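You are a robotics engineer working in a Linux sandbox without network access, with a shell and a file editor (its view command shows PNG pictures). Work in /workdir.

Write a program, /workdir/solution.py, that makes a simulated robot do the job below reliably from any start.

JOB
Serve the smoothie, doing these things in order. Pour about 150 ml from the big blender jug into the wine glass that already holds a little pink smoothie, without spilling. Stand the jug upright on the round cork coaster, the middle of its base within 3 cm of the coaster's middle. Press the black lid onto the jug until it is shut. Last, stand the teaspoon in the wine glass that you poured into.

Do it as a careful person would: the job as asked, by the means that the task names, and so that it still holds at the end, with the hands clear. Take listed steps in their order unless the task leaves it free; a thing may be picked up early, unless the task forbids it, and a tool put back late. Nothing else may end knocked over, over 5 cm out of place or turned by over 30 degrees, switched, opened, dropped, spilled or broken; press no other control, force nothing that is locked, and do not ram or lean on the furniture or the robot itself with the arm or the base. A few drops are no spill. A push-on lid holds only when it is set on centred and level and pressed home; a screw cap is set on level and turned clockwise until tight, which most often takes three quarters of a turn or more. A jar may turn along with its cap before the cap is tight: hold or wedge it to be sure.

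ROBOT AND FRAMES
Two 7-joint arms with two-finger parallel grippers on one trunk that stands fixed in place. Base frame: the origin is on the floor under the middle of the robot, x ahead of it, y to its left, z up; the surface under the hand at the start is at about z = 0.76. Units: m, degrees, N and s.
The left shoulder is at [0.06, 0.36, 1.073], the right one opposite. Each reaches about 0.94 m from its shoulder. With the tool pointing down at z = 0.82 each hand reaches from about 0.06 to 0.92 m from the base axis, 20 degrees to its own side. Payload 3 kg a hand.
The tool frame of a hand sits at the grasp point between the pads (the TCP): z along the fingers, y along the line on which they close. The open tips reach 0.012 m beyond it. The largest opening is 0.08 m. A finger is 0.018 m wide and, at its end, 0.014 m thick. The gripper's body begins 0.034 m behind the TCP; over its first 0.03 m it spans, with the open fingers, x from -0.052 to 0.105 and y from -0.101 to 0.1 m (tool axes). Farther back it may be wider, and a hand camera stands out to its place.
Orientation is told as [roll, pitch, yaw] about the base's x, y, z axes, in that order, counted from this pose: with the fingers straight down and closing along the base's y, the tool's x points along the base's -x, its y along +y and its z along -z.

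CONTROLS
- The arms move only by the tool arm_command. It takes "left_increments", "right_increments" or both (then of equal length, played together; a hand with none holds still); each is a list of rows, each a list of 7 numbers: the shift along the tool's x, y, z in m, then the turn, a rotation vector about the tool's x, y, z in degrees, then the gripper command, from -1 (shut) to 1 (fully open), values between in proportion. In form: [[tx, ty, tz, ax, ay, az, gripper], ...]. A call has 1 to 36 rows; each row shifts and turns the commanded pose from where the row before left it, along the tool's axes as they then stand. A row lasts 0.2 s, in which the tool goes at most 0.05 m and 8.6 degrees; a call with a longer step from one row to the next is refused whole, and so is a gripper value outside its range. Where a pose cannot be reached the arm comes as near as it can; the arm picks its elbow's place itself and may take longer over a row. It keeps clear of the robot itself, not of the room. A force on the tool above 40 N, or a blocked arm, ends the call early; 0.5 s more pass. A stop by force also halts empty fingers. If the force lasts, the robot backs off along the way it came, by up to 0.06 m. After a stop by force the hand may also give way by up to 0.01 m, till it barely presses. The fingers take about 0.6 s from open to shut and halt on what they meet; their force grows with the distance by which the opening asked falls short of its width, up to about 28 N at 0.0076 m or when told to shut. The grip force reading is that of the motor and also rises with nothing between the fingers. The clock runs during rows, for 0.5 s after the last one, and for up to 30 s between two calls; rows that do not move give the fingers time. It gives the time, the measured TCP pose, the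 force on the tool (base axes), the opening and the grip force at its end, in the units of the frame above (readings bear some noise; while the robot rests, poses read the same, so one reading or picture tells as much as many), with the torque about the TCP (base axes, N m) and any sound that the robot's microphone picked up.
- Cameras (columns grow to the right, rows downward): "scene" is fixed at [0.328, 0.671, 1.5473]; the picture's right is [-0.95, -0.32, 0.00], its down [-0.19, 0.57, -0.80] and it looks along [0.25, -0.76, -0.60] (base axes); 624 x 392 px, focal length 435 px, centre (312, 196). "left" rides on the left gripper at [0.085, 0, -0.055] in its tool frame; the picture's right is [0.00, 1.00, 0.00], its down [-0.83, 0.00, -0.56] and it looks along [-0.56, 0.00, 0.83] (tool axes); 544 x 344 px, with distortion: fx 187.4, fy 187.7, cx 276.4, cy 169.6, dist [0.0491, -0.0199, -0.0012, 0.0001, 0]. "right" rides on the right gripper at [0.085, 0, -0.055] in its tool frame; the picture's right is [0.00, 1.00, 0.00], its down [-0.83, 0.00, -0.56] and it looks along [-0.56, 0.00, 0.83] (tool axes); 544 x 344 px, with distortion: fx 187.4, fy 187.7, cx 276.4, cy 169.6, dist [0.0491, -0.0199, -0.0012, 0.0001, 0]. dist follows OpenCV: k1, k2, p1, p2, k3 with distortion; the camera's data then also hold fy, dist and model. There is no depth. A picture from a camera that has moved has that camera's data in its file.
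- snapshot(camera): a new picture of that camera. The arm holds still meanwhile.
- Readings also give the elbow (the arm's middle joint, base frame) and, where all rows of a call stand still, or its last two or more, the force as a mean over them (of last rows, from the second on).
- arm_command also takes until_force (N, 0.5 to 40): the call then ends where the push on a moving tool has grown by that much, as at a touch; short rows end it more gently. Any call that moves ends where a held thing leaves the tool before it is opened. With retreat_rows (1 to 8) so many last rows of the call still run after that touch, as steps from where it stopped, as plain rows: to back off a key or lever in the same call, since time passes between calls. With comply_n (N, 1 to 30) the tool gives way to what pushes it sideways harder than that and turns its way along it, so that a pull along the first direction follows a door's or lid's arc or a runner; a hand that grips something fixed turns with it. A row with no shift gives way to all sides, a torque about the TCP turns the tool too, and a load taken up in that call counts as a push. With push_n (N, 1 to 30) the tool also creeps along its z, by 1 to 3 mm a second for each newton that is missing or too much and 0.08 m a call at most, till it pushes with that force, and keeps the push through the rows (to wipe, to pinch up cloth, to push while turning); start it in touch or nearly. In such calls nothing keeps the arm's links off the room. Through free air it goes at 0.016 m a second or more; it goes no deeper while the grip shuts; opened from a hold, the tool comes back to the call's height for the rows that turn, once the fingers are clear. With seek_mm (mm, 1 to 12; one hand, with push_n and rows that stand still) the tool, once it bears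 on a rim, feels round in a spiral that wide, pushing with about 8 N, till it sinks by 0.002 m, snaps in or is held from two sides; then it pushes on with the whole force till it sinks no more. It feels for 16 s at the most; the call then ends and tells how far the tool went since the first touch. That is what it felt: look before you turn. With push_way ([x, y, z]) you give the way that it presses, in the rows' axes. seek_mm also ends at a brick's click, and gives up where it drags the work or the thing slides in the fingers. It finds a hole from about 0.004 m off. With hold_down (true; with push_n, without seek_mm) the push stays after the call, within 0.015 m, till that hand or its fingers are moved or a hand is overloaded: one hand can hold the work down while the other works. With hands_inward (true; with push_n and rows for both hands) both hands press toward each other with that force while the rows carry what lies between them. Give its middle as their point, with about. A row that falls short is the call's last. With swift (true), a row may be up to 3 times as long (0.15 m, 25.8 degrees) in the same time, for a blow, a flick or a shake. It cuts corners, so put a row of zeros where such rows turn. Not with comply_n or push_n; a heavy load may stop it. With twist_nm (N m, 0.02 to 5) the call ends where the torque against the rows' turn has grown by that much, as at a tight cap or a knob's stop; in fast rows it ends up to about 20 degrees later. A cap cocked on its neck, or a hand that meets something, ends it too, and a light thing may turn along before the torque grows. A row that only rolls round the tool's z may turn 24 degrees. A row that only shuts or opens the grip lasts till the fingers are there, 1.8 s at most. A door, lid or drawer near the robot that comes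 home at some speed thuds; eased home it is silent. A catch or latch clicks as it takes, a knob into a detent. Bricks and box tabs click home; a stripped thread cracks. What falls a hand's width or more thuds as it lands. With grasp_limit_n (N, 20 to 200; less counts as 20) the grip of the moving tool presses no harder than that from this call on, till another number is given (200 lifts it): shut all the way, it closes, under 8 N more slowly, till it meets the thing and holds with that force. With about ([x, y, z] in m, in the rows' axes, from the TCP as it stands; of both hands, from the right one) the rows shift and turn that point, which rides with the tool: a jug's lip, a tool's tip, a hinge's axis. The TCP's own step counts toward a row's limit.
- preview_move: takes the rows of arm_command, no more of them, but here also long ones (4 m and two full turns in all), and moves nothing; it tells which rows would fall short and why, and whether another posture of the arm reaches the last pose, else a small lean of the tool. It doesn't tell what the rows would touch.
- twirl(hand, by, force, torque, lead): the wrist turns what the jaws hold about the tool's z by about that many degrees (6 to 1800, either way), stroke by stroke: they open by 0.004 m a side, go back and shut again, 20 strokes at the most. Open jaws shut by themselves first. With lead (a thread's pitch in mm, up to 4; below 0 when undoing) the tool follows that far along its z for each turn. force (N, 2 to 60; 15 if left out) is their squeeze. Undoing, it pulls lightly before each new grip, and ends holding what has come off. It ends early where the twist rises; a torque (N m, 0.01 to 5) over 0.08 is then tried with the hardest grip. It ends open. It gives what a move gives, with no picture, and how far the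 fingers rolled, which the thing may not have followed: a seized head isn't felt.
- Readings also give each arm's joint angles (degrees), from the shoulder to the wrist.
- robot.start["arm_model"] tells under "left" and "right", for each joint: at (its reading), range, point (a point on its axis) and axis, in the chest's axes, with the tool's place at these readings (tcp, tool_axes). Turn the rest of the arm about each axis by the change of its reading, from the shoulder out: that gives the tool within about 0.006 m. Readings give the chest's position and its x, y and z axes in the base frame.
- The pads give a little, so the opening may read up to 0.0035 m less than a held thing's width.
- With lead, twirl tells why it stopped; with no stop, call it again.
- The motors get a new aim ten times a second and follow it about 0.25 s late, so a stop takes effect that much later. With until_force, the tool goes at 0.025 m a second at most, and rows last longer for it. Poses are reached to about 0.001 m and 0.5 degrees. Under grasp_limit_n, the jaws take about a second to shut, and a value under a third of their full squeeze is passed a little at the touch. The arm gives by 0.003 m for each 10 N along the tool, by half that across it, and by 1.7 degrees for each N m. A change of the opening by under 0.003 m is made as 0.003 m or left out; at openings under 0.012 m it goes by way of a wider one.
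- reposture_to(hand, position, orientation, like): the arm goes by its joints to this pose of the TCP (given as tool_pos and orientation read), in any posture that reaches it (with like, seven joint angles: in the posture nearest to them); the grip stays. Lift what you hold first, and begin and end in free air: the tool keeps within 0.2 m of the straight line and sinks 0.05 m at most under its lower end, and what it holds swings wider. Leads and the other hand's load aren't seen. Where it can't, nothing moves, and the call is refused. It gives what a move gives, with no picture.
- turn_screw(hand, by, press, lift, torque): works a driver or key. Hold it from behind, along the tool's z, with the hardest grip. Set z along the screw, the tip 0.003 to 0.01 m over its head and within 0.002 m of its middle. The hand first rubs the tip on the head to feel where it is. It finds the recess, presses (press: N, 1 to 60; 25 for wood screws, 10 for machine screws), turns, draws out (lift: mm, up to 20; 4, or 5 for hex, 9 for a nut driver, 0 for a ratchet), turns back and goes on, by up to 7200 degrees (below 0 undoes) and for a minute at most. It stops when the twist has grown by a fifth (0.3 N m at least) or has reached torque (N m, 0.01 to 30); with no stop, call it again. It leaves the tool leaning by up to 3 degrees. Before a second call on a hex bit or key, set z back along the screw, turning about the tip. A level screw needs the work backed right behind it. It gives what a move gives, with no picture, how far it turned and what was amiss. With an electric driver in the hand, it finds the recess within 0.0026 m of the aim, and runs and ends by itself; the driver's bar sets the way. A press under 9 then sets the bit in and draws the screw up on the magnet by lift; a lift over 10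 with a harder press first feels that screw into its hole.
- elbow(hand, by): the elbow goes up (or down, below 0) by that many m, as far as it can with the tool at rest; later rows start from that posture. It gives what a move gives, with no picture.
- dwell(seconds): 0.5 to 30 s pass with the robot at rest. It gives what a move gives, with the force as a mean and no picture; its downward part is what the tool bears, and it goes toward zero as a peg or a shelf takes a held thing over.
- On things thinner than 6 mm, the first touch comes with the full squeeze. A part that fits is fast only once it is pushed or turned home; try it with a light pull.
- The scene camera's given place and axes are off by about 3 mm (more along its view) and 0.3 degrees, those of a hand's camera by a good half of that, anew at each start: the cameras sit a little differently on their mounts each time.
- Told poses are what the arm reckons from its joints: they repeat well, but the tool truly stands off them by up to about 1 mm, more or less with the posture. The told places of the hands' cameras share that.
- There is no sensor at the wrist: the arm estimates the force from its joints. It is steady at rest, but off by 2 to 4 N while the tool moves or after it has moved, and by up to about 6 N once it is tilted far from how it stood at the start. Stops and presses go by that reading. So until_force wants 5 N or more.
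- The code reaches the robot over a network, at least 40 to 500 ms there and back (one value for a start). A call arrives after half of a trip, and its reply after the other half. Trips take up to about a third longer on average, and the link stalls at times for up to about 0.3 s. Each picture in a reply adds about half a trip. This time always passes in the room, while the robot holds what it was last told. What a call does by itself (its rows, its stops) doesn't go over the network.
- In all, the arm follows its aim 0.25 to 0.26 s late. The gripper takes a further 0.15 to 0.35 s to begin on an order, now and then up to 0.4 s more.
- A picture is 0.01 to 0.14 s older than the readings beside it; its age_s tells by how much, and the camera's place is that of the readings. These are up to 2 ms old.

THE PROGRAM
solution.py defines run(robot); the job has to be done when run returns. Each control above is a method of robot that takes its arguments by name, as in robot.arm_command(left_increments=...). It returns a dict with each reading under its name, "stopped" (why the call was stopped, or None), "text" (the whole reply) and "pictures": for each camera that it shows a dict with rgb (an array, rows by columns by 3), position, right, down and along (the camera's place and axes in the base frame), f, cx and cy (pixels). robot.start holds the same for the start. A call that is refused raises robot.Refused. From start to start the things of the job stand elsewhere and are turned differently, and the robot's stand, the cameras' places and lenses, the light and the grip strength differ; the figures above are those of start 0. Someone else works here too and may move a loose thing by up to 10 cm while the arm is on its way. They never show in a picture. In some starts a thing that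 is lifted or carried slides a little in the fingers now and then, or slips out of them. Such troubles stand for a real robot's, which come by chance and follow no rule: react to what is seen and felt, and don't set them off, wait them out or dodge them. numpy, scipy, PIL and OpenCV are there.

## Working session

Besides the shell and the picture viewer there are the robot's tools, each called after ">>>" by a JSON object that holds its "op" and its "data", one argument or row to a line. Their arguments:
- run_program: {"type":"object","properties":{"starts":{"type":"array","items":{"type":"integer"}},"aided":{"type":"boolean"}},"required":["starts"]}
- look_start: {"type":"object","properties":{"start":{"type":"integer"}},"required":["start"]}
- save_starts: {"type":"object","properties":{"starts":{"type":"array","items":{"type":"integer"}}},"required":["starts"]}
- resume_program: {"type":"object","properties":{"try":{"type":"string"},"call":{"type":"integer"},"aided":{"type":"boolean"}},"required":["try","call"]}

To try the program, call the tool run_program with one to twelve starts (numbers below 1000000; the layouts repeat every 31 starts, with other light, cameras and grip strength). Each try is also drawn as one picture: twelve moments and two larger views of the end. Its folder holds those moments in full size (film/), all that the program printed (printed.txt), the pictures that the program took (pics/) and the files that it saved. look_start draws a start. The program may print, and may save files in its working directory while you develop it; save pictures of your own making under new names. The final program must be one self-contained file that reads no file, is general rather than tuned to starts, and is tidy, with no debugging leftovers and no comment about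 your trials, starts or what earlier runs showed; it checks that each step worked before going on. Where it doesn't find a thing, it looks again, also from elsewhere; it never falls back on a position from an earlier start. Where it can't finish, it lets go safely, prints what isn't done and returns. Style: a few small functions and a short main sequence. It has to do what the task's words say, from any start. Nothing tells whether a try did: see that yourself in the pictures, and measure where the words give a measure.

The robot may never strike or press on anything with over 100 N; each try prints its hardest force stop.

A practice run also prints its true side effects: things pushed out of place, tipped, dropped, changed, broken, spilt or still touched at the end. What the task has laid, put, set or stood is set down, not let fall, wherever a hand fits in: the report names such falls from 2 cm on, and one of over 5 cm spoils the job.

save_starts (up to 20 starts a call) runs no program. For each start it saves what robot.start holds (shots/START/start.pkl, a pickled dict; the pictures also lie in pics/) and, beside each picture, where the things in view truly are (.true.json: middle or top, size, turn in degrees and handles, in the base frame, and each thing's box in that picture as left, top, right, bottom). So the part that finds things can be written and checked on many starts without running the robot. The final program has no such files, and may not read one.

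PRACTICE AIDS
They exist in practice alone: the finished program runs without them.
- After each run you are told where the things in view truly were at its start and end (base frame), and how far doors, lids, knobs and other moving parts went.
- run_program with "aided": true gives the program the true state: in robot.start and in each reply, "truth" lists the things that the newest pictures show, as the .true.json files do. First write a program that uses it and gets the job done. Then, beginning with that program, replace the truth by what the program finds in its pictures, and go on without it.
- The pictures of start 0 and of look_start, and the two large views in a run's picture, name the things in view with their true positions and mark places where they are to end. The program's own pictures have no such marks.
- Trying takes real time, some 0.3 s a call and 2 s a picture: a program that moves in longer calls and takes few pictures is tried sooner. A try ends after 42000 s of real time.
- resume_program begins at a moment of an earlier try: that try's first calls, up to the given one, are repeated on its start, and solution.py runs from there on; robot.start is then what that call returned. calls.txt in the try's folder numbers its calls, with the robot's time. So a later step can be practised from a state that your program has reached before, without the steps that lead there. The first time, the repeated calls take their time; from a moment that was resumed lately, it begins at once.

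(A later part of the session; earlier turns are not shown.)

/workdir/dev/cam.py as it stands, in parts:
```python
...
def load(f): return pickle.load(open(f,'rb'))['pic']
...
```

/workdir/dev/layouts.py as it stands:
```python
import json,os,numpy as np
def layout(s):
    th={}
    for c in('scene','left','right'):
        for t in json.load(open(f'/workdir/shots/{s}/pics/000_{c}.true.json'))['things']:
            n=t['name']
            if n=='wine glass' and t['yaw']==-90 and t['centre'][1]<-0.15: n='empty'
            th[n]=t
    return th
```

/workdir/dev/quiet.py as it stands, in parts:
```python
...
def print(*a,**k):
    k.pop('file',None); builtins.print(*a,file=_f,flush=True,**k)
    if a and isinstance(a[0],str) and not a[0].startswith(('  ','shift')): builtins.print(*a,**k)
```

```bash
cd /workdir; sed -n 1,330p src/40_steps.py
```

```text
# ---------------------------------------------------------------- looking around

# x, y, z and heading for the left hand, and mirrored for the right: all out of the other arm's way
LOOKOUTS = [(0.34, 0.38, 1.32, -10), (0.62, 0.42, 1.25, -70), (0.3, 0.5, 1.2, -40), (0.5, 0.55, 1.3, -50)]


class Job:
    """The arms, and what is known so far."""

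    def __init__(self, robot):
        self.arms = self.left, self.right = Arm(robot, "left"), Arm(robot, "right")
        self.jug = self.glass = self.coaster = self.lid = None  # where they last stood on the table
        self.glassware = []  # the places of the other clear glasses
        self.stand = None  # where the jug has room to tip
        self.aloft = False  # whether the left hand has the jug
        self.level, self.wanted = A_LITTLE, None  # the height of the smoothie in the glass, and the ml to be in it

    @property
    def held(self):
        return self.left.pose @ self.left.hold

    @property
    def slid(self):
        """Whether the jug has slid so far through the fingers that it can't be poured from."""
        return self.left.hold.inverse().at[2] > 0.158 or not self.left.holding

    def see_held_jug(self):
        """Measure how the jug now hangs in the left hand; gives the right hand's view."""
        views = [self.left.look(), self.right.look()]
        self.left.hold = self.left.pose.inverse() @ follow_jug(views, self.left.pose, self.held)
        print("      held tilt %.1f tcp" % self.held.tilt, (self.left.hold.inverse().at * 1000).round())  # DEBUG
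        return views[1]

    def without_jug(self, views):
        for view in views:
            view.hide((self.held if self.aloft else self.jug).place(rings([0.055, 0.075], [0.0, 0.225])))
        return views

    def find_glass(self, views):
        """Find the glass, with the jug masked, which is just as pink."""
        glass = find_glass(self.without_jug(views), self.level)
        self.glass = glass or self.glass
        return glass

    def track_coaster(self, view):
        """Note where the coaster is, if this view shows it near where it was."""
        coaster = find_coaster(self.without_jug([view]))
        if coaster and apart(coaster.at, self.coaster.at) < 0.12:
            self.coaster = coaster

    def jug_in_place(self, *arms):
        """The jug's pose as these hands see it; None if it isn't where it was."""
        jug = believed(*fit_jug([arm.look() for arm in arms], self.jug), 0.4 / len(arms))
        return jug if jug and apart(jug.at, self.jug.at) < 0.012 else None

    def jug_posts(self):
        return [(self.jug.at, 0.066), (self.jug.at - 0.11 * self.jug.axes[:, 0], 0.022)]

    def glass_posts(self):
        return [(at, 0.038) for at in (self.glass.at, *self.glassware)]


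def locate(arm, finder, name):
    """Find a thing with this hand's camera: from where it is, else from other places."""
    thing = finder([arm.look()])
    for x, y, z, heading in LOOKOUTS:
        if thing is None:
            arm.come(down([x, -arm.sign * y, z], -arm.sign * heading))
            thing = finder([arm.look()])
    if thing is None:
        raise Failed(f"the {name} was not found")
    return thing


def close_in(arm, finder, name, approach, thing=None):
    """Approach a thing and look again, till it is still as it was last seen."""
    thing = thing or locate(arm, finder, name)
    for _ in range(7):
        approach(thing)
        there, before, thing = arm.pose, thing, locate(arm, finder, name)
        distance, angle = before.gap(thing)
        if distance < 0.015 and angle < 10:
            if apart(there.at, arm.pose.at) > 0.01:
                approach(thing)
            return thing
    raise Failed(f"the {name} was never seen twice in one place")


def seek(job, finder, name, views):
    """Find a thing in one of these views, else from the left hand's lookouts, else from the right hand's."""
    with suppress(Failed):
        return next(filter(None, (finder([view]) for view in views)), None) or locate(job.left, finder, name)
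    return locate(job.right, finder, name)


def survey(job):
    """Look down on the table, to find the jug, the glass and the coaster, and to learn where there is room."""
    def coaster_in(views):
        return find_coaster(job.without_jug(views))

    left, right = job.arms
    right.look()
    right.park()
    right.look()
    job.jug = find_jug(right.overviews[-2:], job.jug) or locate(right, find_jug, "jug")
    views = []
    for spot in ([0.48, 0.14, 1.3], [0.67, 0.1, 1.21]):
        left.come(down(spot, -10))
        views.append(left.look())
    job.glassware = find_glassware(right.overviews[:2], seek(job, job.find_glass, "glass", views[::-1]))
    job.coaster = close_in(left, coaster_in, "coaster", lambda coaster: left.come(left.aloft(down(coaster.at), 1.2)),
                           seek(job, coaster_in, "coaster", views))


# ---------------------------------------------------------------- handling the jug

def side_grip(roll, skew, short):
    return Pose([-0.119, -short, 0.145], turn(-skew * UP) @ turn(-roll * Y) @ np.c_[UP, X, Y])


# Grips on the handle, in the jug's frame. The jug is too heavy to stay upright in a plain PINCH, which
# holds it only when tipped, near its balance; rolled fingers JAM the handle and carry it nearly upright.
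TOP_GRIP, PINCH, JAM = down([-0.1, 0, 0.2]), side_grip(5, 19, 0.001), side_grip(40, 16, 0.004)
LIP = np.array([0.069, 0, 0.225])
BALANCE = 55  # the tilt at which the pinched jug leaves the table
CARRY, SKIM = 0.995, 0.782  # heights of the jug's foot on its way, tipped and upright
BODY = rings([0.047, 0.055, 0.06, 0.065, 0.069, 0.074], [0, 0.04, 0.09, 0.135, 0.18, 0.225])[::2]
SPACE = np.moveaxis(np.mgrid[0.25:1.0:0.01, -0.45:0.42:0.01, TABLE:TABLE + 0.27:0.01], 0, -1)


def handy(left, place, share=0.0):
    """A heading for the spout that suits the left arm at this place; shares of -1 and 1 are its limits."""
    reach = left.reach(place)
    middle = left.bearing(place) + np.interp(reach, [0.4, 0.6, 0.8], [25, -8, -35])
    return middle + share * np.interp(reach, [0.63, 0.8], [25, 8])


def toe(lean):
    """The point of the jug's foot that is lowest at this lean."""
    return 0.047 * unit(np.cross(lean + 0.01 * Y, UP))


def leaning(stand, lean):
    """The jug's pose when it is tipped over its toe from a standing pose."""
    axes = stand.axes @ turn(lean)
    return Pose(stand.at + (stand.axes - axes) @ toe(lean), axes)


def hanging(job, stand):
    """The held jug's pose at a standing pose, but leaning as it hangs, short of pouring."""
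    return leaning(stand, job.held.lean * BALANCE / max(BALANCE, job.held.tilt))


def room_map(job):
    """A function that tells how far sets of points keep from all that stands on the table, but for the jug.

    Whatever hides the bare wood in every view counts as a thing; clear and flat things are added.
    """
    def within(posts, margin):
        return np.any([apart(SPACE, at) < radius + margin for at, radius in posts], 0)

    coaster = within([(job.coaster.at, 0.05)], 0.005)
    hidden = ~(np.any([view.bare(SPACE) for arm in job.arms for view in arm.overviews], 0)
               | within(job.jug_posts(), 0.025) | coaster)
    taken = binary_opening(hidden, np.ones((2, 2, 5))) | within(job.glass_posts(), 0.003)
    taken[..., 0] |= (hidden | coaster)[..., 0]
    room = distance_transform_edt(~taken, 0.01)
    return lambda at: map_coordinates(room, np.moveaxis(at - SPACE[0, 0, 0], -1, 0) / 0.01, order=1, mode="nearest").min(-1)


def tipping_place(job, link):
    """A standing pose where the jug has room to tip, with a short and free way along the table to `link`."""
    places = np.r_[[job.jug.at], np.mgrid[0.42:0.68:0.02, -0.16:0.2:0.02, TABLE:TABLE:1j].reshape(3, -1).T]
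    places, shares = np.repeat(places, 9, 0), np.tile(np.linspace(-1, 1, 9), len(places))
    stands, room = Pose(places, turn(handy(job.left, places, shares)[:, None] * UP)), room_map(job)
    sweep = room(stands.place(np.vstack([leaning(standing(np.zeros(3), 0), tilt * Y).place(BODY) for tilt in (0, 20, 40, BALANCE)])))
    way = np.min([room(BODY + (places + part * (link - places) + (SKIM - TABLE) * UP)[:, None]) for part in (0.25, 0.5, 0.75)], 0)
    best = np.argmax(np.minimum(sweep, 0.035) + np.minimum(way, 0.015) - 0.004 * shares ** 2 - 0.04 * apart(places, link))
    print("PLACE", places[best], shares[best], sweep[best].round(3), way[best].round(3), link.round(2))  # DEBUG
    return Pose(stands.at[best], stands.axes[best])


def over_handle(right, jug):
    grip = jug @ TOP_GRIP
    return down(grip.at + 0.1 * UP, right.can_head(jug.heading, grip.at))


def inspect_jug(job):
    """Find the standing jug's exact pose from close above."""
    def approach(jug):
        job.jug = jug
        right.come(over_handle(right, jug))

    left, right = job.arms
    left.park()
    job.jug = close_in(right, lambda views: find_jug(views, job.jug), "jug", approach, job.jug)


def turn_jug(job):
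    """Turn the jug where it stands, by the top of its handle, till the left hand can take it."""
    left, right = job.arms
    for _ in range(5):
        inspect_jug(job)
        jug, wanted = job.jug, handy(left, job.jug.at)
        if handy(left, jug.at, -1) - 7 < jug.heading < handy(left, jug.at, 1) + 7:
            return
        hover = over_handle(right, jug)
        wanted = right.can_head(wanted, (standing(jug.at, wanted) @ TOP_GRIP).at)
        right.jaws(0.066)
        right.come(hover)
        if not right.feel(hover + -0.1 * UP, 8):
            right.jaws(0)
            if right.width > 0.012:
                headings = np.linspace(right.can_head(jug.heading, hover.at), wanted, 36)
                right.go(*[standing(jug.at, heading) @ TOP_GRIP for heading in headings])
                job.jug = standing(jug.at, wanted)
        right.let_go(0.066)
    raise Failed("the jug could not be turned")


def grasp_jug(job, grip, put_back):
    """Shut the left hand on the handle of the standing jug."""
    left, right = job.arms
    for _ in range(4):
        turn_jug(job)
        right.park(job.jug.at)
        left.jaws(0.06)
        left.come((job.jug @ grip).backed(0.07))
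        if job.jug_in_place(left, right):
            left.go((job.jug @ grip).backed(0.05))
            if not left.feel(job.jug @ grip, 10):
                with suppress(Failed):
                    return left.take(job.jug, (0.015, 0.05), lambda: put_back(job))
            left.let_go()
    raise Failed("the jug's handle could not be grasped")


def carry_over(job, stand):
    """Raise the jug, and take it to high above a standing pose."""
    job.right.park(stand.at)
    above = hanging(job, Pose(at_height(stand.at, CARRY), stand.axes))
    job.left.carry(job.held + max(0.0, above.at[2] - job.held.at[2]) * UP, above, pace=0.6)


def lower_over(job, stand, height):
    job.see_held_jug()
    job.left.carry(hanging(job, stand + height * UP), pace=0.5)


def set_down(job, stand):
    """Lower the jug till its toe touches, right it there, where the table bears it, and let go."""
    left = job.left
    if job.held.at[2] > TABLE + 0.18:
        lower_over(job, stand, 0.1)
    lower_over(job, stand, 0.015)
    if left.feel(left.pose + -0.06 * UP, 7):
        lean = job.held.lean
        gap = job.held.place(toe(lean)[None])[0, 2] - stand.at[2]
        print("DOWN lean", lean.round(), "gap %.4f" % gap)  # DEBUG
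        shares = np.linspace(1, 0, int(job.held.tilt / 5) + 2)[1:]
        left.carry(*[leaning(stand + share * gap * UP, share * lean) for share in shares], pace=0.5)
    job.jug, job.aloft = stand, False
    left.let_go()


def put_down(job):
    """Stand the tipped jug where it has room to be righted, near the coaster."""
    job.right.park(job.held.at)
    job.see_held_jug()
    job.stand = tipping_place(job, job.coaster.at)
    carry_over(job, job.stand)
    set_down(job, job.stand)


def set_down_here(job):
    """Stand the jammed jug where it is, or where it stood if that is close: the grip pulls it aside."""
    near = apart(job.held.at, job.jug.at) < 0.04
    set_down(job, job.jug if near else standing(at_height(job.held.at, TABLE), job.held.heading))


def skim(job, goal):
    """Carry the jammed jug to the standing pose that `goal` gives, so low that it can't fall far.

    If it sags in the fingers it is set down short of there. Tells whether it arrived.
    """
    left, right = job.arms
    spot = np.array([0.64 if job.jug.at[0] < goal().at[0] else 0.42, -0.33, 1.19])  # to see past the jug
    right.come(down(spot, heading_of(goal().at - spot), 15))
    job.aloft = True
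    left.go(left.pose + 0.025 * UP, pace=0.15)
    for _ in range(12):
        job.track_coaster(job.see_held_jug())
        stand, held = goal(), job.held
        way, skew = at_height(stand.at, SKIM) - held.at, wrapped(stand.heading - held.heading)
        if held.tilt > 18 or not left.holding:
            break
        if apart(stand.at, held.at) < 0.012 and abs(skew) < 8:
            set_down(job, stand)
            return True
        if held.place(toe(held.lean)[None])[0, 2] < SKIM - 0.009:
            left.carry(standing(at_height(held.at, SKIM), held.heading), pace=0.3)
        else:
            share = min(1.0, 0.08 / np.linalg.norm(way))
            left.feel(standing(at_height(held.at + share * way, SKIM), held.heading + share * skew) @ left.hold.inverse(), 7)
    set_down_here(job)
    return False


def pick_up_tipped(job):
    """Move the jug to where it has room, tip it over its toe till it hangs in balance, and lift it."""
    def has_room():
        distance, angle = job.jug.gap(job.stand)
        return distance < 0.015 and angle < 7

    left = job.left
    turn_jug(job)
    job.stand = job.stand or tipping_place(job, job.jug.at)
    for _ in range(7):
        if not has_room():
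            grasp_jug(job, JAM, set_down_here)
            if not skim(job, lambda: job.stand):
                continue
        grasp_jug(job, PINCH, put_down)
        if not has_room():
            left.let_go()
            continue
        job.aloft = True
        left.carry(*[leaning(job.jug, tilt * Y) for tilt in np.linspace(0, BALANCE, 13)[1:]], pace=0.5)
```

```bash
cd /workdir; sed -n 330,640p src/40_steps.py
```

```text
        left.carry(*[leaning(job.jug, tilt * Y) for tilt in np.linspace(0, BALANCE, 13)[1:]], pace=0.5)
        carry_over(job, job.jug)
        job.see_held_jug()
        if not job.slid:
            return
        put_down(job)
    raise Failed("the jug did not stay in the fingers")


def stand_jug(job):
    """Right the jug on the bare table, as that would drag the coaster, and carry it there upright."""
    def on_coaster():
        return standing(job.coaster.at, handy(job.left, job.coaster.at))

    if job.aloft:
        put_down(job)
    for _ in range(5):
        grasp_jug(job, JAM, set_down_here)
        if skim(job, on_coaster):
            job.track_coaster(job.right.look())
            inspect_jug(job)
            job.track_coaster(job.right.look())
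            print("JUG OFF COASTER", job.jug.at - job.coaster.at)  # DEBUG
            if apart(job.jug.at, job.coaster.at) < 0.02:
                return
    raise Failed("the jug would not stand on the coaster")


# ---------------------------------------------------------------- pouring

SERVING = 150  # ml
# The lip holds the smoothie back, and then lets it go in a gush that only tipping back cuts off.
GUSH = 40  # ml a second
DASH = 7  # degrees of tipping back


def spouting(glass, heading, tilt):
    """The jug's pose with its lip just over the glass."""
    axes = standing(glass.at, heading, tilt).axes
    lip = glass.at - 0.012 * toward(heading) + (0.222 + 0.001 * max(0.0, 70 - tilt)) * UP
    return Pose(lip - axes @ LIP, axes)


def pouring_heading(left, glass):
    return left.bearing(glass.at) + np.interp(left.reach(glass.at), [0.87, 0.96], [-14, -28])


def dash(left, shift, further, seconds):
    """Shift the jug, tip it about its lip, wait, and tip it back to `further` degrees beyond where it was."""
    steps = [0] + [(DASH + further) / 4] * 4 + [0] * round(seconds / 0.2) + [-DASH / 2] * 2 + [0] * 2
    rows = np.c_[np.zeros((len(steps), 3)), np.outer(steps, left.hold.axes[:, 1])]
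    rows[0, :3] = shift @ left.pose.axes
    return left.command(rows, about=left.hold.place(LIP[None])[0].tolist())


def pour_dashes(job, heading):
    """Pour in dashes, each a little steeper and too short to overshoot, while the glass is there and the grip holds."""
    for _ in range(24):
        if not (seen := measure_glass(job.see_held_jug(), job.glass, job.level)):
            return
        job.glass, job.level = seen
        job.wanted = job.wanted or millilitres(job.level) + SERVING
        missing, aim = job.wanted - millilitres(job.level), spouting(job.glass, heading, job.held.tilt)
        miss = (aim.place(LIP[None]) - job.held.place(LIP[None]))[0]
        print("POUR tilt %.1f missing %.0f miss" % (job.held.tilt, missing), (miss * 1000).round())  # DEBUG
        if missing < 10 or job.slid or job.held.tilt > 90:
            return
        if np.linalg.norm(miss) > 0.018:
            job.left.carry(aim, pace=0.3)
        elif dash(job.left, 0.7 * miss, np.clip(missing / 25, 2, 4), np.clip(missing / GUSH - 0.5, 0, 2))["stopped"]:
            return


def pour(job):
    def approach(glass):
        heading = pouring_heading(left, glass)
        right.park(glass.at)
        left.carry(spouting(glass, heading, 58) + 0.11 * UP, pace=0.6)
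        right.come(right.watching(glass.at, heading - 62, 0.21, 1.09, 50))

    left, right = job.arms
    survey(job)
    for _ in range(5):
        if not job.aloft:
            pick_up_tipped(job)
        heading = pouring_heading(left, close_in(right, job.find_glass, "glass", approach, job.glass))
        for height in (0.04, 0.0):
            job.see_held_jug()
            left.carry(spouting(job.glass, heading, 60) + height * UP, pace=0.5)
        pour_dashes(job, heading)
        left.carry(spouting(job.glass, heading, 60), spouting(job.glass, heading, 58) + 0.02 * UP, pace=0.5)
        if job.wanted and millilitres(job.level) > job.wanted - 20:
            return
        if job.slid:
            put_down(job)
    raise Failed("too little came out of the jug")


# ---------------------------------------------------------------- the lid

KNOB = 0.035  # height of the grip on the knob over the lid's foot
ON_RIM = 0.223  # the lid's height over the jug's foot when it is caught on the rim
PROBES = np.r_[np.zeros((1, 3)), 0.003 * ROUND[::6], 0.006 * ROUND[::3]]


def take_lid(job):
    def approach(lid):
        left.rise(1.06)
        left.come(left.roomiest(lid.at + 0.13 * UP, 0, 90, job.jug_posts() + job.glass_posts())[0])

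    left = job.left
    left.park()
    left.jaws(0.08)
    job.lid = close_in(left, find_lid, "lid", approach)
    grip = Pose(job.lid.at + KNOB * UP, left.pose.axes)
    left.go(grip + 0.08 * UP)
    left.ease(grip)
    left.take(job.lid, (0.034, 0.044), lambda: left.lay_down(grip))
    left.rise(1.1)


def press_lid(left, seat):
    """Lower the lid toward this pose, and press it if it sinks in; tells whether it snapped shut."""
    left.rise(seat.at[2] + KNOB + 0.012)
    left.carry(seat + 0.01 * UP)
    left.heard = ""
    left.feel((seat + -0.02 * UP) @ left.hold.inverse(), 8)
    if not left.holding:
        raise Failed("the lid left the fingers")
    sunk = seat.at[2] - (left.pose @ left.hold).at[2]
    if sunk > 0.003:
        left.command([np.zeros(6)] * 15, push_n=30)
    print("LID sunk %.4f" % sunk, ((left.pose @ left.hold).at - seat.at).round(4), left.heard)  # DEBUG
    return "snap" in left.heard


def sight_rim(job):
    """The jug's exact pose, seen from where the lid goes on; if it has left the coaster, it is put back."""
    left, right = job.arms
    for _ in range(2):
        left.park()
        right.come(right.watching(job.jug.at, -100, 0.24, 1.14, 25))
        left.come(down(job.jug.at + 0.33 * UP))
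        if jug := job.jug_in_place(left, right):
            return jug
        stand_jug(job)
    raise Failed("the jug does not stay on the coaster")


def shut_jug(job):
    """Hold the lid over the jug, and try it at and around the middle till it snaps shut."""
    left, right = job.arms
    middle = sight_rim(job).at
    middle = middle - 0.0015 * toward(left.bearing(middle))  # the arm gives way outward as it presses
    take_lid(job)
    left.carry(standing(at_height(middle, 1.065), 0), standing(middle + (ON_RIM + 0.04) * UP, 0))
    if not job.jug_in_place(right):
        raise Failed("the jug has been moved")
    left.hold = left.pose.inverse() @ adjust([left.look()], LID, job.held, left.pose, [0.005, 0, 0, 0, 0, 0])[0]
    print("LID hold", left.hold.at.round(4))  # DEBUG
    if not any(press_lid(left, standing(middle + probe + ON_RIM * UP, 0)) for probe in PROBES):
        raise Failed("the lid did not snap shut")
    left.let_go(0.08)
    left.park()


# ---------------------------------------------------------------- the spoon

HANDOVER = down([0.52, 0, 1.15], 80, 50)
SPOON_END = np.array([-0.053, 0, 0.011])  # where the left hand takes over, in the right hand's frame
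SPOON_REACH = 0.128  # from there to the tip of the bowl
LEAN = 10  # degrees off the upright at which the spoon goes into the glass


def spoon_grip(right, spoon, posts):
    """A grip at the spoon's middle if the hand has room for it, else the roomiest one; tells which it is."""
    grips = [right.roomiest(spoon.place(np.array([[x, 0, 0.0135]]))[0], spoon.heading + flip, 48, posts)
             for flip in (0, 180) for x in (0.005, 0.05, -0.045)]
    proper = grips[0][1] > 0.004
    return (grips[0] if proper else max(grips, key=lambda grip: grip[1]))[0], proper


def take_spoon(job):
    """Pinch the lying spoon with the right hand; if it lies too close to something, first pull it clear."""
    def approach(spoon):
        right.come(spoon_grip(right, spoon, posts)[0] + 0.1 * UP)

    right, posts = job.right, job.jug_posts() + job.glass_posts()
    right.park()
    right.jaws(0.05)
    spoon = find_spoon([right.look()]) or find_spoon([job.left.look()])
    for _ in range(3):
        spoon = close_in(right, find_spoon, "spoon", approach, spoon)
        grip, proper = spoon_grip(right, spoon, posts)
        print("SPOON skew", round(wrapped(grip.heading - spoon.heading)), proper, [p[0].round(3) for p in posts[2:]])  # DEBUG
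        right.come(grip + 0.09 * UP)
        if right.feel(grip, 7) and right.pose.at[2] > grip.at[2] + 0.004:
            raise Failed("the hand met something on its way to the spoon")
        if proper:
            right.take(spoon, (0.001, 0.012), lambda: right.lay_down(grip))
            return spoon
        pull = -0.08 * toward(right.bearing(spoon.at))
        right.jaws(0)
        right.ease(grip + pull)
        right.let_go(0.05)
        spoon += pull
    raise Failed("the hand has no room at the spoon")


def hand_over_spoon(job, spoon, tip):
    """Pass the spoon to the left hand, so that it hangs nearly upright when that hand is tipped by `tip`."""
    left, right = job.arms
    end = down(HANDOVER.place(SPOON_END[None])[0], 80, 50 - 90 - tip + LEAN)
    right.come(HANDOVER)
    left.jaws(0.04)
    left.come(end.backed(0.06))
    left.go(end, pace=0.4)
    left.take(spoon, (0.001, 0.014), lambda: left.lay_down(down(job.lid.at + [-0.06, 0, 0.07], 0, 50 - tip + LEAN)))
    right.let_go(0.048)
    left.go(left.pose + [0, 0.15, 0.06])
    right.park()


def stand_spoon(job):
    def dipped(glass, height):
        """The left hand's pose with the spoon's tip at this height, in line with the glass."""
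        heading = left.bearing(glass.at)
        along = down(glass.at, heading, LEAN).axes[:, 2]
        return down(glass.at + height * UP - SPOON_REACH * along, heading + 180, -tip)

    def approach(glass):
        short = -(tip - 10) / 800 * toward(left.bearing(glass.at))  # so that the fingers don't hide the glass
        left.come(dipped(glass, 0.3) + short, 1.25)
        left.go(dipped(glass, 0.26) + short, pace=0.5)

    left, right = job.arms
    left.park()
    tip = np.interp(left.reach(job.glass.at), [0.74, 0.95], [10, 57])
    hand_over_spoon(job, take_spoon(job), tip)
    for _ in range(3):
        glass = close_in(left, job.find_glass, "glass", approach, job.glass)
        left.go(dipped(glass, 0.22), dipped(glass, 0.125), pace=0.3)
        left.feel(dipped(glass, 0.1), 5)
        if smoothie_at(left.look(), glass, job.level):
            break
        left.go(dipped(glass, 0.26), pace=0.3)
    else:
        raise Failed("the spoon did not get into the glass")
    left.let_go(0.04)
    left.jaws(0.08)
    if not smoothie_at(left.look(), glass, job.level):
        raise Failed("the glass is not where it stood")
    left.park(glass.at)
    if find_spoon([left.look()]) or find_spoon([right.look()]):
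        raise Failed("the spoon lies on the table")


# ---------------------------------------------------------------- the job

STEPS = [(pour, "pouring 150 ml into the glass"), (stand_jug, "standing the jug on the coaster"),
         (shut_jug, "pressing the lid on"), (stand_spoon, "standing the spoon in the glass")]


def free_hands(job):
    """Put back what the hands still hold, and get them clear; tells whether that worked."""
    def laden(arm):
        return arm.holding or (job.aloft and arm is job.left)

    for _ in range(3):
        for arm in sorted(job.arms, key=lambda arm: (laden(arm), -arm.pose.at[2])):
            with suppress(Failed, arm.robot.Refused):
                if laden(arm):
                    arm.put_back()
                elif arm.opening == 0 or arm.pose.at[2] < 0.95:
                    arm.let_go()
                arm.park()
        if not any(map(laden, job.arms)):
            return True
    return False


def attempt(step, job):
    for _ in range(4):
        try:
            step(job)
            return True
        except (Failed, job.left.robot.Refused) as trouble:
            print(f"Trouble: {trouble}.")
            if not free_hands(job):
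                break
    return False


def run(robot):
    job = Job(robot)
    for done, (step, _) in enumerate(STEPS):
        if not attempt(step, job):
            print("Not done: " + "; ".join(name for _, name in STEPS[done:]) + ".")
            return
    print("The smoothie is served.")
```

```bash
cd /workdir; ls runs/052_start160 runs/052_start160/film; grep -n "blocked" -r runs/052_start160/*.txt | cut -c1-400 | head; cat dev/dry.py; cat dev/kin.py
```

```text
runs/052_start160:
calls.txt
film
film.png
full.txt
log.pkl
pics
printed.txt
solution.py

runs/052_start160/film:
00_0s.png
01_27s.png
02_58s.png
03_92s.png
04_117s.png
05_152s.png
06_194s.png
07_247s.png
08_312s.png
09_414s.png
10_518s.png
11_609s.png
runs/052_start160/full.txt:229:  202 448.4 attempt>shut_jug>take_lid>ease>feel>command l 17 p [0.5292, 0.3015, 0.8175] q [0, 17, 6, 143, -6, 20, 35] F [1.1, 1.8, -0.5] w 0.0797 0.0 STOP stopped in row 15 (left hand): the arm was blocked (forearm on somethi 
runs/052_start160/full.txt:252:  225 496.6 attempt>shut_jug>take_lid>ease>feel>command l 16 p [0.53, 0.3006, 0.8174] q [0, 17, 7, 142, -5, 21, 35] F [1.1, 1.9, -0.3] w 0.0797 0.0 STOP stopped in row 15 (left hand): the arm was blocked (forearm on somethi 
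runs/052_start160/full.txt:275:  248 548.1 attempt>shut_jug>take_lid>ease>feel>command l 16 p [0.5287, 0.3009, 0.8157] q [0, 17, 7, 142, -6, 20, 36] F [1.3, 1.5, -0.4] w 0.0797 0.1 STOP stopped in row 14 (left hand): the arm was blocked (forearm on somethi 
runs/052_start160/full.txt:298:  271 596.5 attempt>shut_jug>take_lid>ease>feel>command l 17 p [0.5266, 0.3084, 0.824] q [-1, 15, 6, 144, -5, 21, 34] F [1.2, 1.2, -1.9] w 0.0797 0.1 STOP stopped in row 16 (left hand): the arm was blocked (forearm on somethi 
"""Kinematic dry run of the whole job on a mock robot, with the truth for the finders."""
from lab import *
from kin import Kin
import traceback
G={}; exec(src('00','10','20','30','35','40'),G); globals().update({k:v for k,v in G.items() if not k.startswith('__')})
def seg(a,b,n=6): return a+(b-a)*np.linspace(0,1,n)[:,None]
HB=np.array([[x,y,z] for z in(-0.045,-0.075) for x,ys in((0,np.linspace(-0.075,0.075,5)),(0.08,[0]),(-0.03,[0])) for y in ys])
def balls(k,q,w):
    x,R,P,A=k.fk(q); T=Pose(x,R); fl=x-0.11*R[:,2]
    B=[np.c_[seg(P[1],P[2]),[0.065]*6],np.c_[seg(P[2],P[3],2),[0.065]*2],np.c_[seg(P[3],P[4],8),np.linspace(0.065,0.05,8)],np.c_[seg(P[5],P[6],3),[0.055]*3],np.c_[seg(P[6],fl,4),[0.05]*4],np.c_[T.place(HB),[0.028]*len(HB)]]
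    return np.vstack(B)
def where(): return '>'.join([f.name for f in traceback.extract_stack() if f.filename=='<string>' and f.name not in('run','attempt','command','<lambda>','go','<genexpr>')][-4:])
class Mock:
    class Refused(Exception): pass
    def __init__(s,n):
        st=start(n); s.k={h:Kin(st,h) for h in('left','right')}; s.q={h:np.array(st[h+'_joint angles'],float) for h in s.k}; s.w={h:0.08 for h in s.k}
        s.T={h:Pose(*s.k[h].fk(s.q[h])[:2]) for h in s.k}; s.start={**s.reply(),'pictures':{'left':None,'right':None}}; s.notes={}
        L=layout(n); e=np.array(L['empty']['centre']) if 'empty' in L else None; s.L=L
        s.jug=standing(at_height(L['blender jug']['centre'],TABLE)+0.031*Y,90); s.glass=standing(at_height(L['wine glass']['centre'],TABLE),0); s.coaster=standing(at_height(L['coaster']['centre'],TABLE+0.006),0)
        s.spoon=standing(at_height(L['teaspoon']['centre'],TABLE),L['teaspoon']['yaw']+180); d=np.array(json.load(open('/workdir/dev/offsets.json'))[str(n)]); s.d=d
        s.lid=standing(np.array([0.528,0.292,TABLE])+d,0); s.att=None; s.level=A_LITTLE; s.lidon=False
        s.decor=[(np.array([x,y,0])+d,r,h,nm) for x,y,r,h,nm in((0.725,-0.245,0.038,0.2,'empty'),(0.72,-0.345,0.032,0.15,'tall'),(0.778,-0.108,0.02,0.077,'shot'),(0.841,-0.063,0.02,0.077,'shot'),(0.878,-0.116,0.02,0.077,'shot'),(0.915,-0.17,0.043,0.074,'goji'),(0.705,0.375,0.045,0.032,'sponge'),(0.82,0.40,0.07,0.205,'straws'),(0.95,-0.03,0.06,0.12,'basket'))]
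    def things(s): return s.decor+[(s.glass.at,0.038,0.2,'glass')]+([] if s.lidon else [(s.lid.at,0.075,0.022,'lid'),(s.lid.at,0.02,0.045,'knob')])
    def note(s,kind,val):
        k=(kind,where()); s.notes[k]=min(s.notes.get(k,9),val)
    def reply(s,stopped=None):
        r={'stopped':stopped,'heard':'snap'}
        for h in s.k: r[h+'_tool_pos']=s.T[h].at; r[h+'_orientation']=Rotation.from_matrix(s.T[h].axes@turn(180*Y)).as_euler('xyz',degrees=True); r[h+'_gripper_width']=s.w[h]
        return r
    def check(s,h):
        if s.att and s.att[0]==h: s.jug=s.T[h]@s.att[1]
        a,b=(balls(s.k[x],s.q[x],s.w[x]) for x in(h,'left' if h=='right' else 'right'))
        s.note('arms',(np.linalg.norm(a[:,None,:3]-b[:,:3],axis=-1)-a[:,None,3]-b[:,3]).min()); s.note('limit '+h,s.k[h].margin(s.q[h])/100)
        J=s.jug.place(BODY); th=s.things()
        for c,r,top,nm in th:
            dist=lambda P: np.hypot(np.maximum(apart(P,c)-r,0),np.maximum(P[:,2]-TABLE-top,0))
            s.note(h+'-'+nm,(dist(a[:,:3])-a[:,3]).min())
            if s.att and s.att[0]==h: s.note('jug-'+nm,dist(J).min())
        o=b if s.att and s.att[0]==h else a[:-len(HB)] if h=='left' or 'turn_jug' in where() else a
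        s.note('jug-arm',(np.linalg.norm(o[:,None,:3]-J,axis=-1)-o[:,None,3]).min())
    def arm_command(s,until_force=None,about=None,push_n=None,**kw):
        (h,rows),=[(k.split('_')[0],v) for k,v in kw.items()]; w=where()
        for i,r in enumerate(rows):
            r=np.array(r); c=np.zeros(3) if about is None else np.array(about); R=turn(r[3:6]); T=s.T[h]@Pose(r[:3]+c-R@c,R)
            if until_force and 'set_down' in w and s.jug.place(BODY)[:,2].min()<TABLE+0.003+0.006*(apart(s.jug.at,s.coaster.at)<0.03): return s.reply('touch')
            if until_force and 'press_lid' in w and i>=4: return s.reply('touch')
            q=s.k[h].ik(T.at,T.axes,s.q[h],margin=2)
            if q is None: s.note('IK '+h,-1); s.notes[('at',str((T.at.round(2),s.q[h].round())))]=-1
            else: s.q[h]=q
            s.T[h]=T; s.check(h)
        g=(rows[-1][6]+1)*0.04
        if g<0.001 and s.w[h]>0.039 and 'jaws' in w:
            s.w[h]=0.003 if 'spoon' in w else 0.038 if 'lid' in w else 0.03
            if 'jug' in w and 'lid' not in w: s.att=(h,s.T[h].inverse()@s.jug)
            if 'lid' in w: s.lidon=True
        elif g>0.001:
            if s.att and s.att[0]==h: s.att=None; s.jug=standing(at_height(s.jug.at,TABLE+0.006*(apart(s.jug.at,s.coaster.at)<0.03)),s.jug.heading)
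            s.w[h]=g
        return s.reply()
    def reposture_to(s,hand,position,orientation,like):
        T=Pose(position,Rotation.from_euler('xyz',orientation,degrees=True).as_matrix()@turn(180*Y)); q=s.k[hand].ik(T.at,T.axes,like,margin=2,it=200)
        if q is None: s.note('refused '+hand,-0.5); raise s.Refused('no way')
        s.q[hand]=q; s.T[hand]=T; s.check(hand); return s.reply()
class Dummy:
    def hide(s,*a): pass
def setup(m):
    def look(a): a.overviews.append(Dummy()); return Dummy()
    def measure(v,g,l):
        m.level+=0.008; return m.glass,m.level
    def room_map(job):
        th=m.things()+[(m.coaster.at,0.055,0,'')]+[(m.spoon.place(np.array([[x,0,0]]))[0],0.012,0,'') for x in(-0.05,0,0.05)]
        return lambda P: np.min([np.hypot(np.maximum(apart(P,c)-r,0),np.maximum(P[...,2]-TABLE-top,0)) for c,r,top,_ in th]+[np.hypot(np.maximum(P[...,0]-0.40-m.d[0],0),P[...,2]-TABLE)],0).min(-1)
    Arm.look=look; m.spoonleft=True
    def fs(v): return None if 'stand_spoon' == where().split('>')[-1] else m.spoon
    G.update(camera_shift=lambda *a:np.zeros(3),find_jug=lambda *a:m.jug,fit_jug=lambda *a:(m.jug,1),follow_jug=lambda *a:m.jug,find_glass=lambda *a:m.glass,find_coaster=lambda *a:m.coaster,find_lid=lambda *a:m.lid,find_spoon=fs,
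             find_glassware=lambda *a:[at_height(d[0],TABLE) for d in m.decor[:2]],measure_glass=measure,smoothie_at=lambda *a:True,adjust=lambda v,t,p,*a:(p,1),room_map=room_map)
if __name__=='__main__':
    for n in eval(sys.argv[1]):
        m=Mock(n); setup(m); out=[]; G['print']=lambda *a: out.append(' '.join(map(str,a))) if a[0].startswith(('Trouble','Not','PLACE','SPOON')) else None
        run(m); print('==',n,*[o[:42] for o in out],sep=' | ')
        for (k,w),v in m.notes.items():
            if v<{'arms':0.035 if 'hand_over' in w else 0.07,'limit left':0.025,'limit right':0.025}.get(k,0.015) and not(k in('jug-glass',) and v>0.005) and not('knob' in k and 'take_lid' in w) and not('left-lid'==k and 'take_lid' in w): print('     %-12s %.3f %s'%(k,v,w))
import numpy as np, pickle
from scipy.spatial.transform import Rotation as Rot
def skew(a): return np.array([[0,-a[2],a[1]],[a[2],0,-a[0]],[-a[1],a[0],0]])
class Kin:
    def __init__(s,start,h):
        m=start['arm_model'][h]; c=np.array(start['chest position'])
        s.at=np.array(m['at']); s.lim=np.array(m['range']); s.pt=np.array(m['point'])+c
        s.ax=np.array(m['axis']); s.ax/=np.linalg.norm(s.ax,axis=1)[:,None]
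        s.tcp=np.array(m['tcp'])+c; s.R=np.array(m['tool_axes']).T
        s.K=[skew(a) for a in s.ax]; s.K2=[k@k for k in s.K]
    def fk(s,q):
        R=np.eye(3); t=np.zeros(3); P=np.zeros((7,3)); A=np.zeros((7,3))
        for i,d in enumerate(np.radians(q-s.at)):
            P[i]=R@s.pt[i]+t; A[i]=R@s.ax[i]
            R=R@(np.eye(3)+np.sin(d)*s.K[i]+(1-np.cos(d))*s.K2[i]); t=P[i]-R@s.pt[i]
        return R@s.tcp+t,R@s.R,P,A
    def ik(s,p,R,q,margin=3,it=60):
        q=np.array(q,float); lo,hi=s.lim[:,0]+margin,s.lim[:,1]-margin
        for k in range(it):
            x,X,P,A=s.fk(q)
            e=np.r_[p-x,0.3*Rot.from_matrix(R@X.T).as_rotvec()]
            if np.linalg.norm(e)<3e-4: return q
            J=np.r_[np.cross(A,x-P).T,0.3*A.T]
            for _ in range(3):
                dq=np.degrees(J.T@np.linalg.solve(J@J.T+4e-4*np.eye(6),e))
                bad=((q<=lo)&(dq<0))|((q>=hi)&(dq>0))
                if not bad.any(): break
                J[:,bad]=0
            q=np.clip(q+dq*min(1,25/(np.abs(dq).max()+1e-9)),lo,hi)
        return None
    def margin(s,q): return np.minimum(q-s.lim[:,0],s.lim[:,1]-q).min()
```

```bash
cd /workdir; grep -n "blocked" runs/052_start160/calls.txt | cut -c1-500 | head -3; python3 - <<'E'
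import pickle
L=pickle.load(open('/workdir/runs/052_start160/log.pkl','rb'))
print(type(L),len(L))
for i,x in enumerate(L):
    s=str(x)
    if 'blocked' in s:
        j=s.find('blocked'); print(i,s[j-100:j+400]); break
E
cat dev/v1.py; cat dev/lab.py
```

```text
<class 'list'> 86
74 ase, trunk or arm so far': '39 N', 'stops so far': 1, 'stopped in row 15 (left hand)': 'the arm was blocked (forearm on something outside); the commanded pose is now the measured one', 'the left forearm leant on something, up to 11 N': ''}, 'pic': {'position': array([0.3825, 0.1366, 1.1512]), 'right': array([-0.0017,  1.    ,  0.0035]), 'down': array([ 8.283e-01, -6.000e-04,  5.603e-01]), 'along': array([ 0.5603,  0.0038, -0.8283]), 'f': 187.4, 'cx': 276.4, 'cy': 169.6, 'fy': 187.7, 'dist': arra
from lab import *
run=sys.argv[1]; pats=sys.argv[2].split(','); ims=[]
for e in load_run(run):
    if any((p==str(e['n'])) if p.isdigit() else (p in e['where']) for p in pats): ims.append(label(cv2.imread(e['file']),'%d %s %s'%(e['n'],e['cam'],e['where'][-40:])))
grid(ims[-int(sys.argv[4]) if len(sys.argv)>4 else 0:],int(sys.argv[3]) if len(sys.argv)>3 else 3)
import sys,pickle,json,glob,os; sys.path.insert(0,'/workdir/dev')
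import numpy as np, cv2
np.set_printoptions(precision=4, suppress=True, linewidth=200)
from cam import tile
from layouts import layout
def src(*names):
    return ''.join(open(f).read() for n in names for f in sorted(glob.glob(f'/workdir/src/{n}*.py')))
def start(s): return pickle.load(open(f'/workdir/shots/{s}/start.pkl','rb'))
def canvas(v,k=2): return cv2.resize(v.picture['rgb'][...,::-1],None,fx=k,fy=k,interpolation=cv2.INTER_CUBIC)
def dots(im,v,P,col=(0,255,0),k=2,r=1):
    for u in v.pixels(np.asarray(P,float).reshape(-1,3)):
        if np.all(np.abs(u)<3000): cv2.circle(im,tuple(int(round(a)) for a in (u+0.5)*k-0.5),r,col,-1)
    return im
def start_view(G,st,h):
    from scipy.spatial.transform import Rotation
    P=G['Pose'](st[h+'_tool_pos'],Rotation.from_euler('xyz',st[h+'_orientation'],degrees=True).as_matrix()@np.diag([-1.,1,-1])); w=st[h+'_gripper_width']
    v=G['View'](st['pictures'][h],P.axes@G['camera_shift'](st['pictures'][h],P,w)); v.hide_gripper(P,w); return v
def load_run(name):
    d=f'/workdir/runs/{name}'; L=pickle.load(open(d+'/log.pkl','rb'))
    F=sorted(f for f in glob.glob(d+'/pics/*.png') if not os.path.basename(f).startswith('000'))
    F=F[len(F)-len(L):]
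    for e,f in zip(L,F):
        assert e['cam'] in f,(f,e['cam']); e['file']=f; e['run']=name
    return L
def pose_of(G,r,h):
    from scipy.spatial.transform import Rotation
    return G['Pose'](r[h+'_tool_pos'],Rotation.from_euler('xyz',r[h+'_orientation'],degrees=True).as_matrix()@np.diag([-1.,1,-1]))
def view_of(G,e,hide=True):
    p=dict(e['pic']); p['rgb']=cv2.imread(e['file'])[...,::-1]; h=e['cam']
    if h=='scene': return G['View'](p)
    P=pose_of(G,e['r'],h); v=G['View'](p,P.axes@e['shift']); v.tool=P
    if hide: v.hide_gripper(P,e['r'][h+'_gripper_width'])
    return v
def grid(ims,cols,out='a'):
    h=max(i.shape[0] for i in ims); w=max(i.shape[1] for i in ims); M=np.zeros((-(-len(ims)//cols)*h,cols*w,3),np.uint8)
    for k,i in enumerate(ims): r,c=divmod(k,cols); M[r*h:r*h+i.shape[0],c*w:c*w+i.shape[1]]=i
    cv2.imwrite(f'/workdir/v/{out}.png',M)
def label(im,t):
    im=np.ascontiguousarray(im); cv2.putText(im,str(t),(3,14),0,0.5,(0,255,255),1); return im
```

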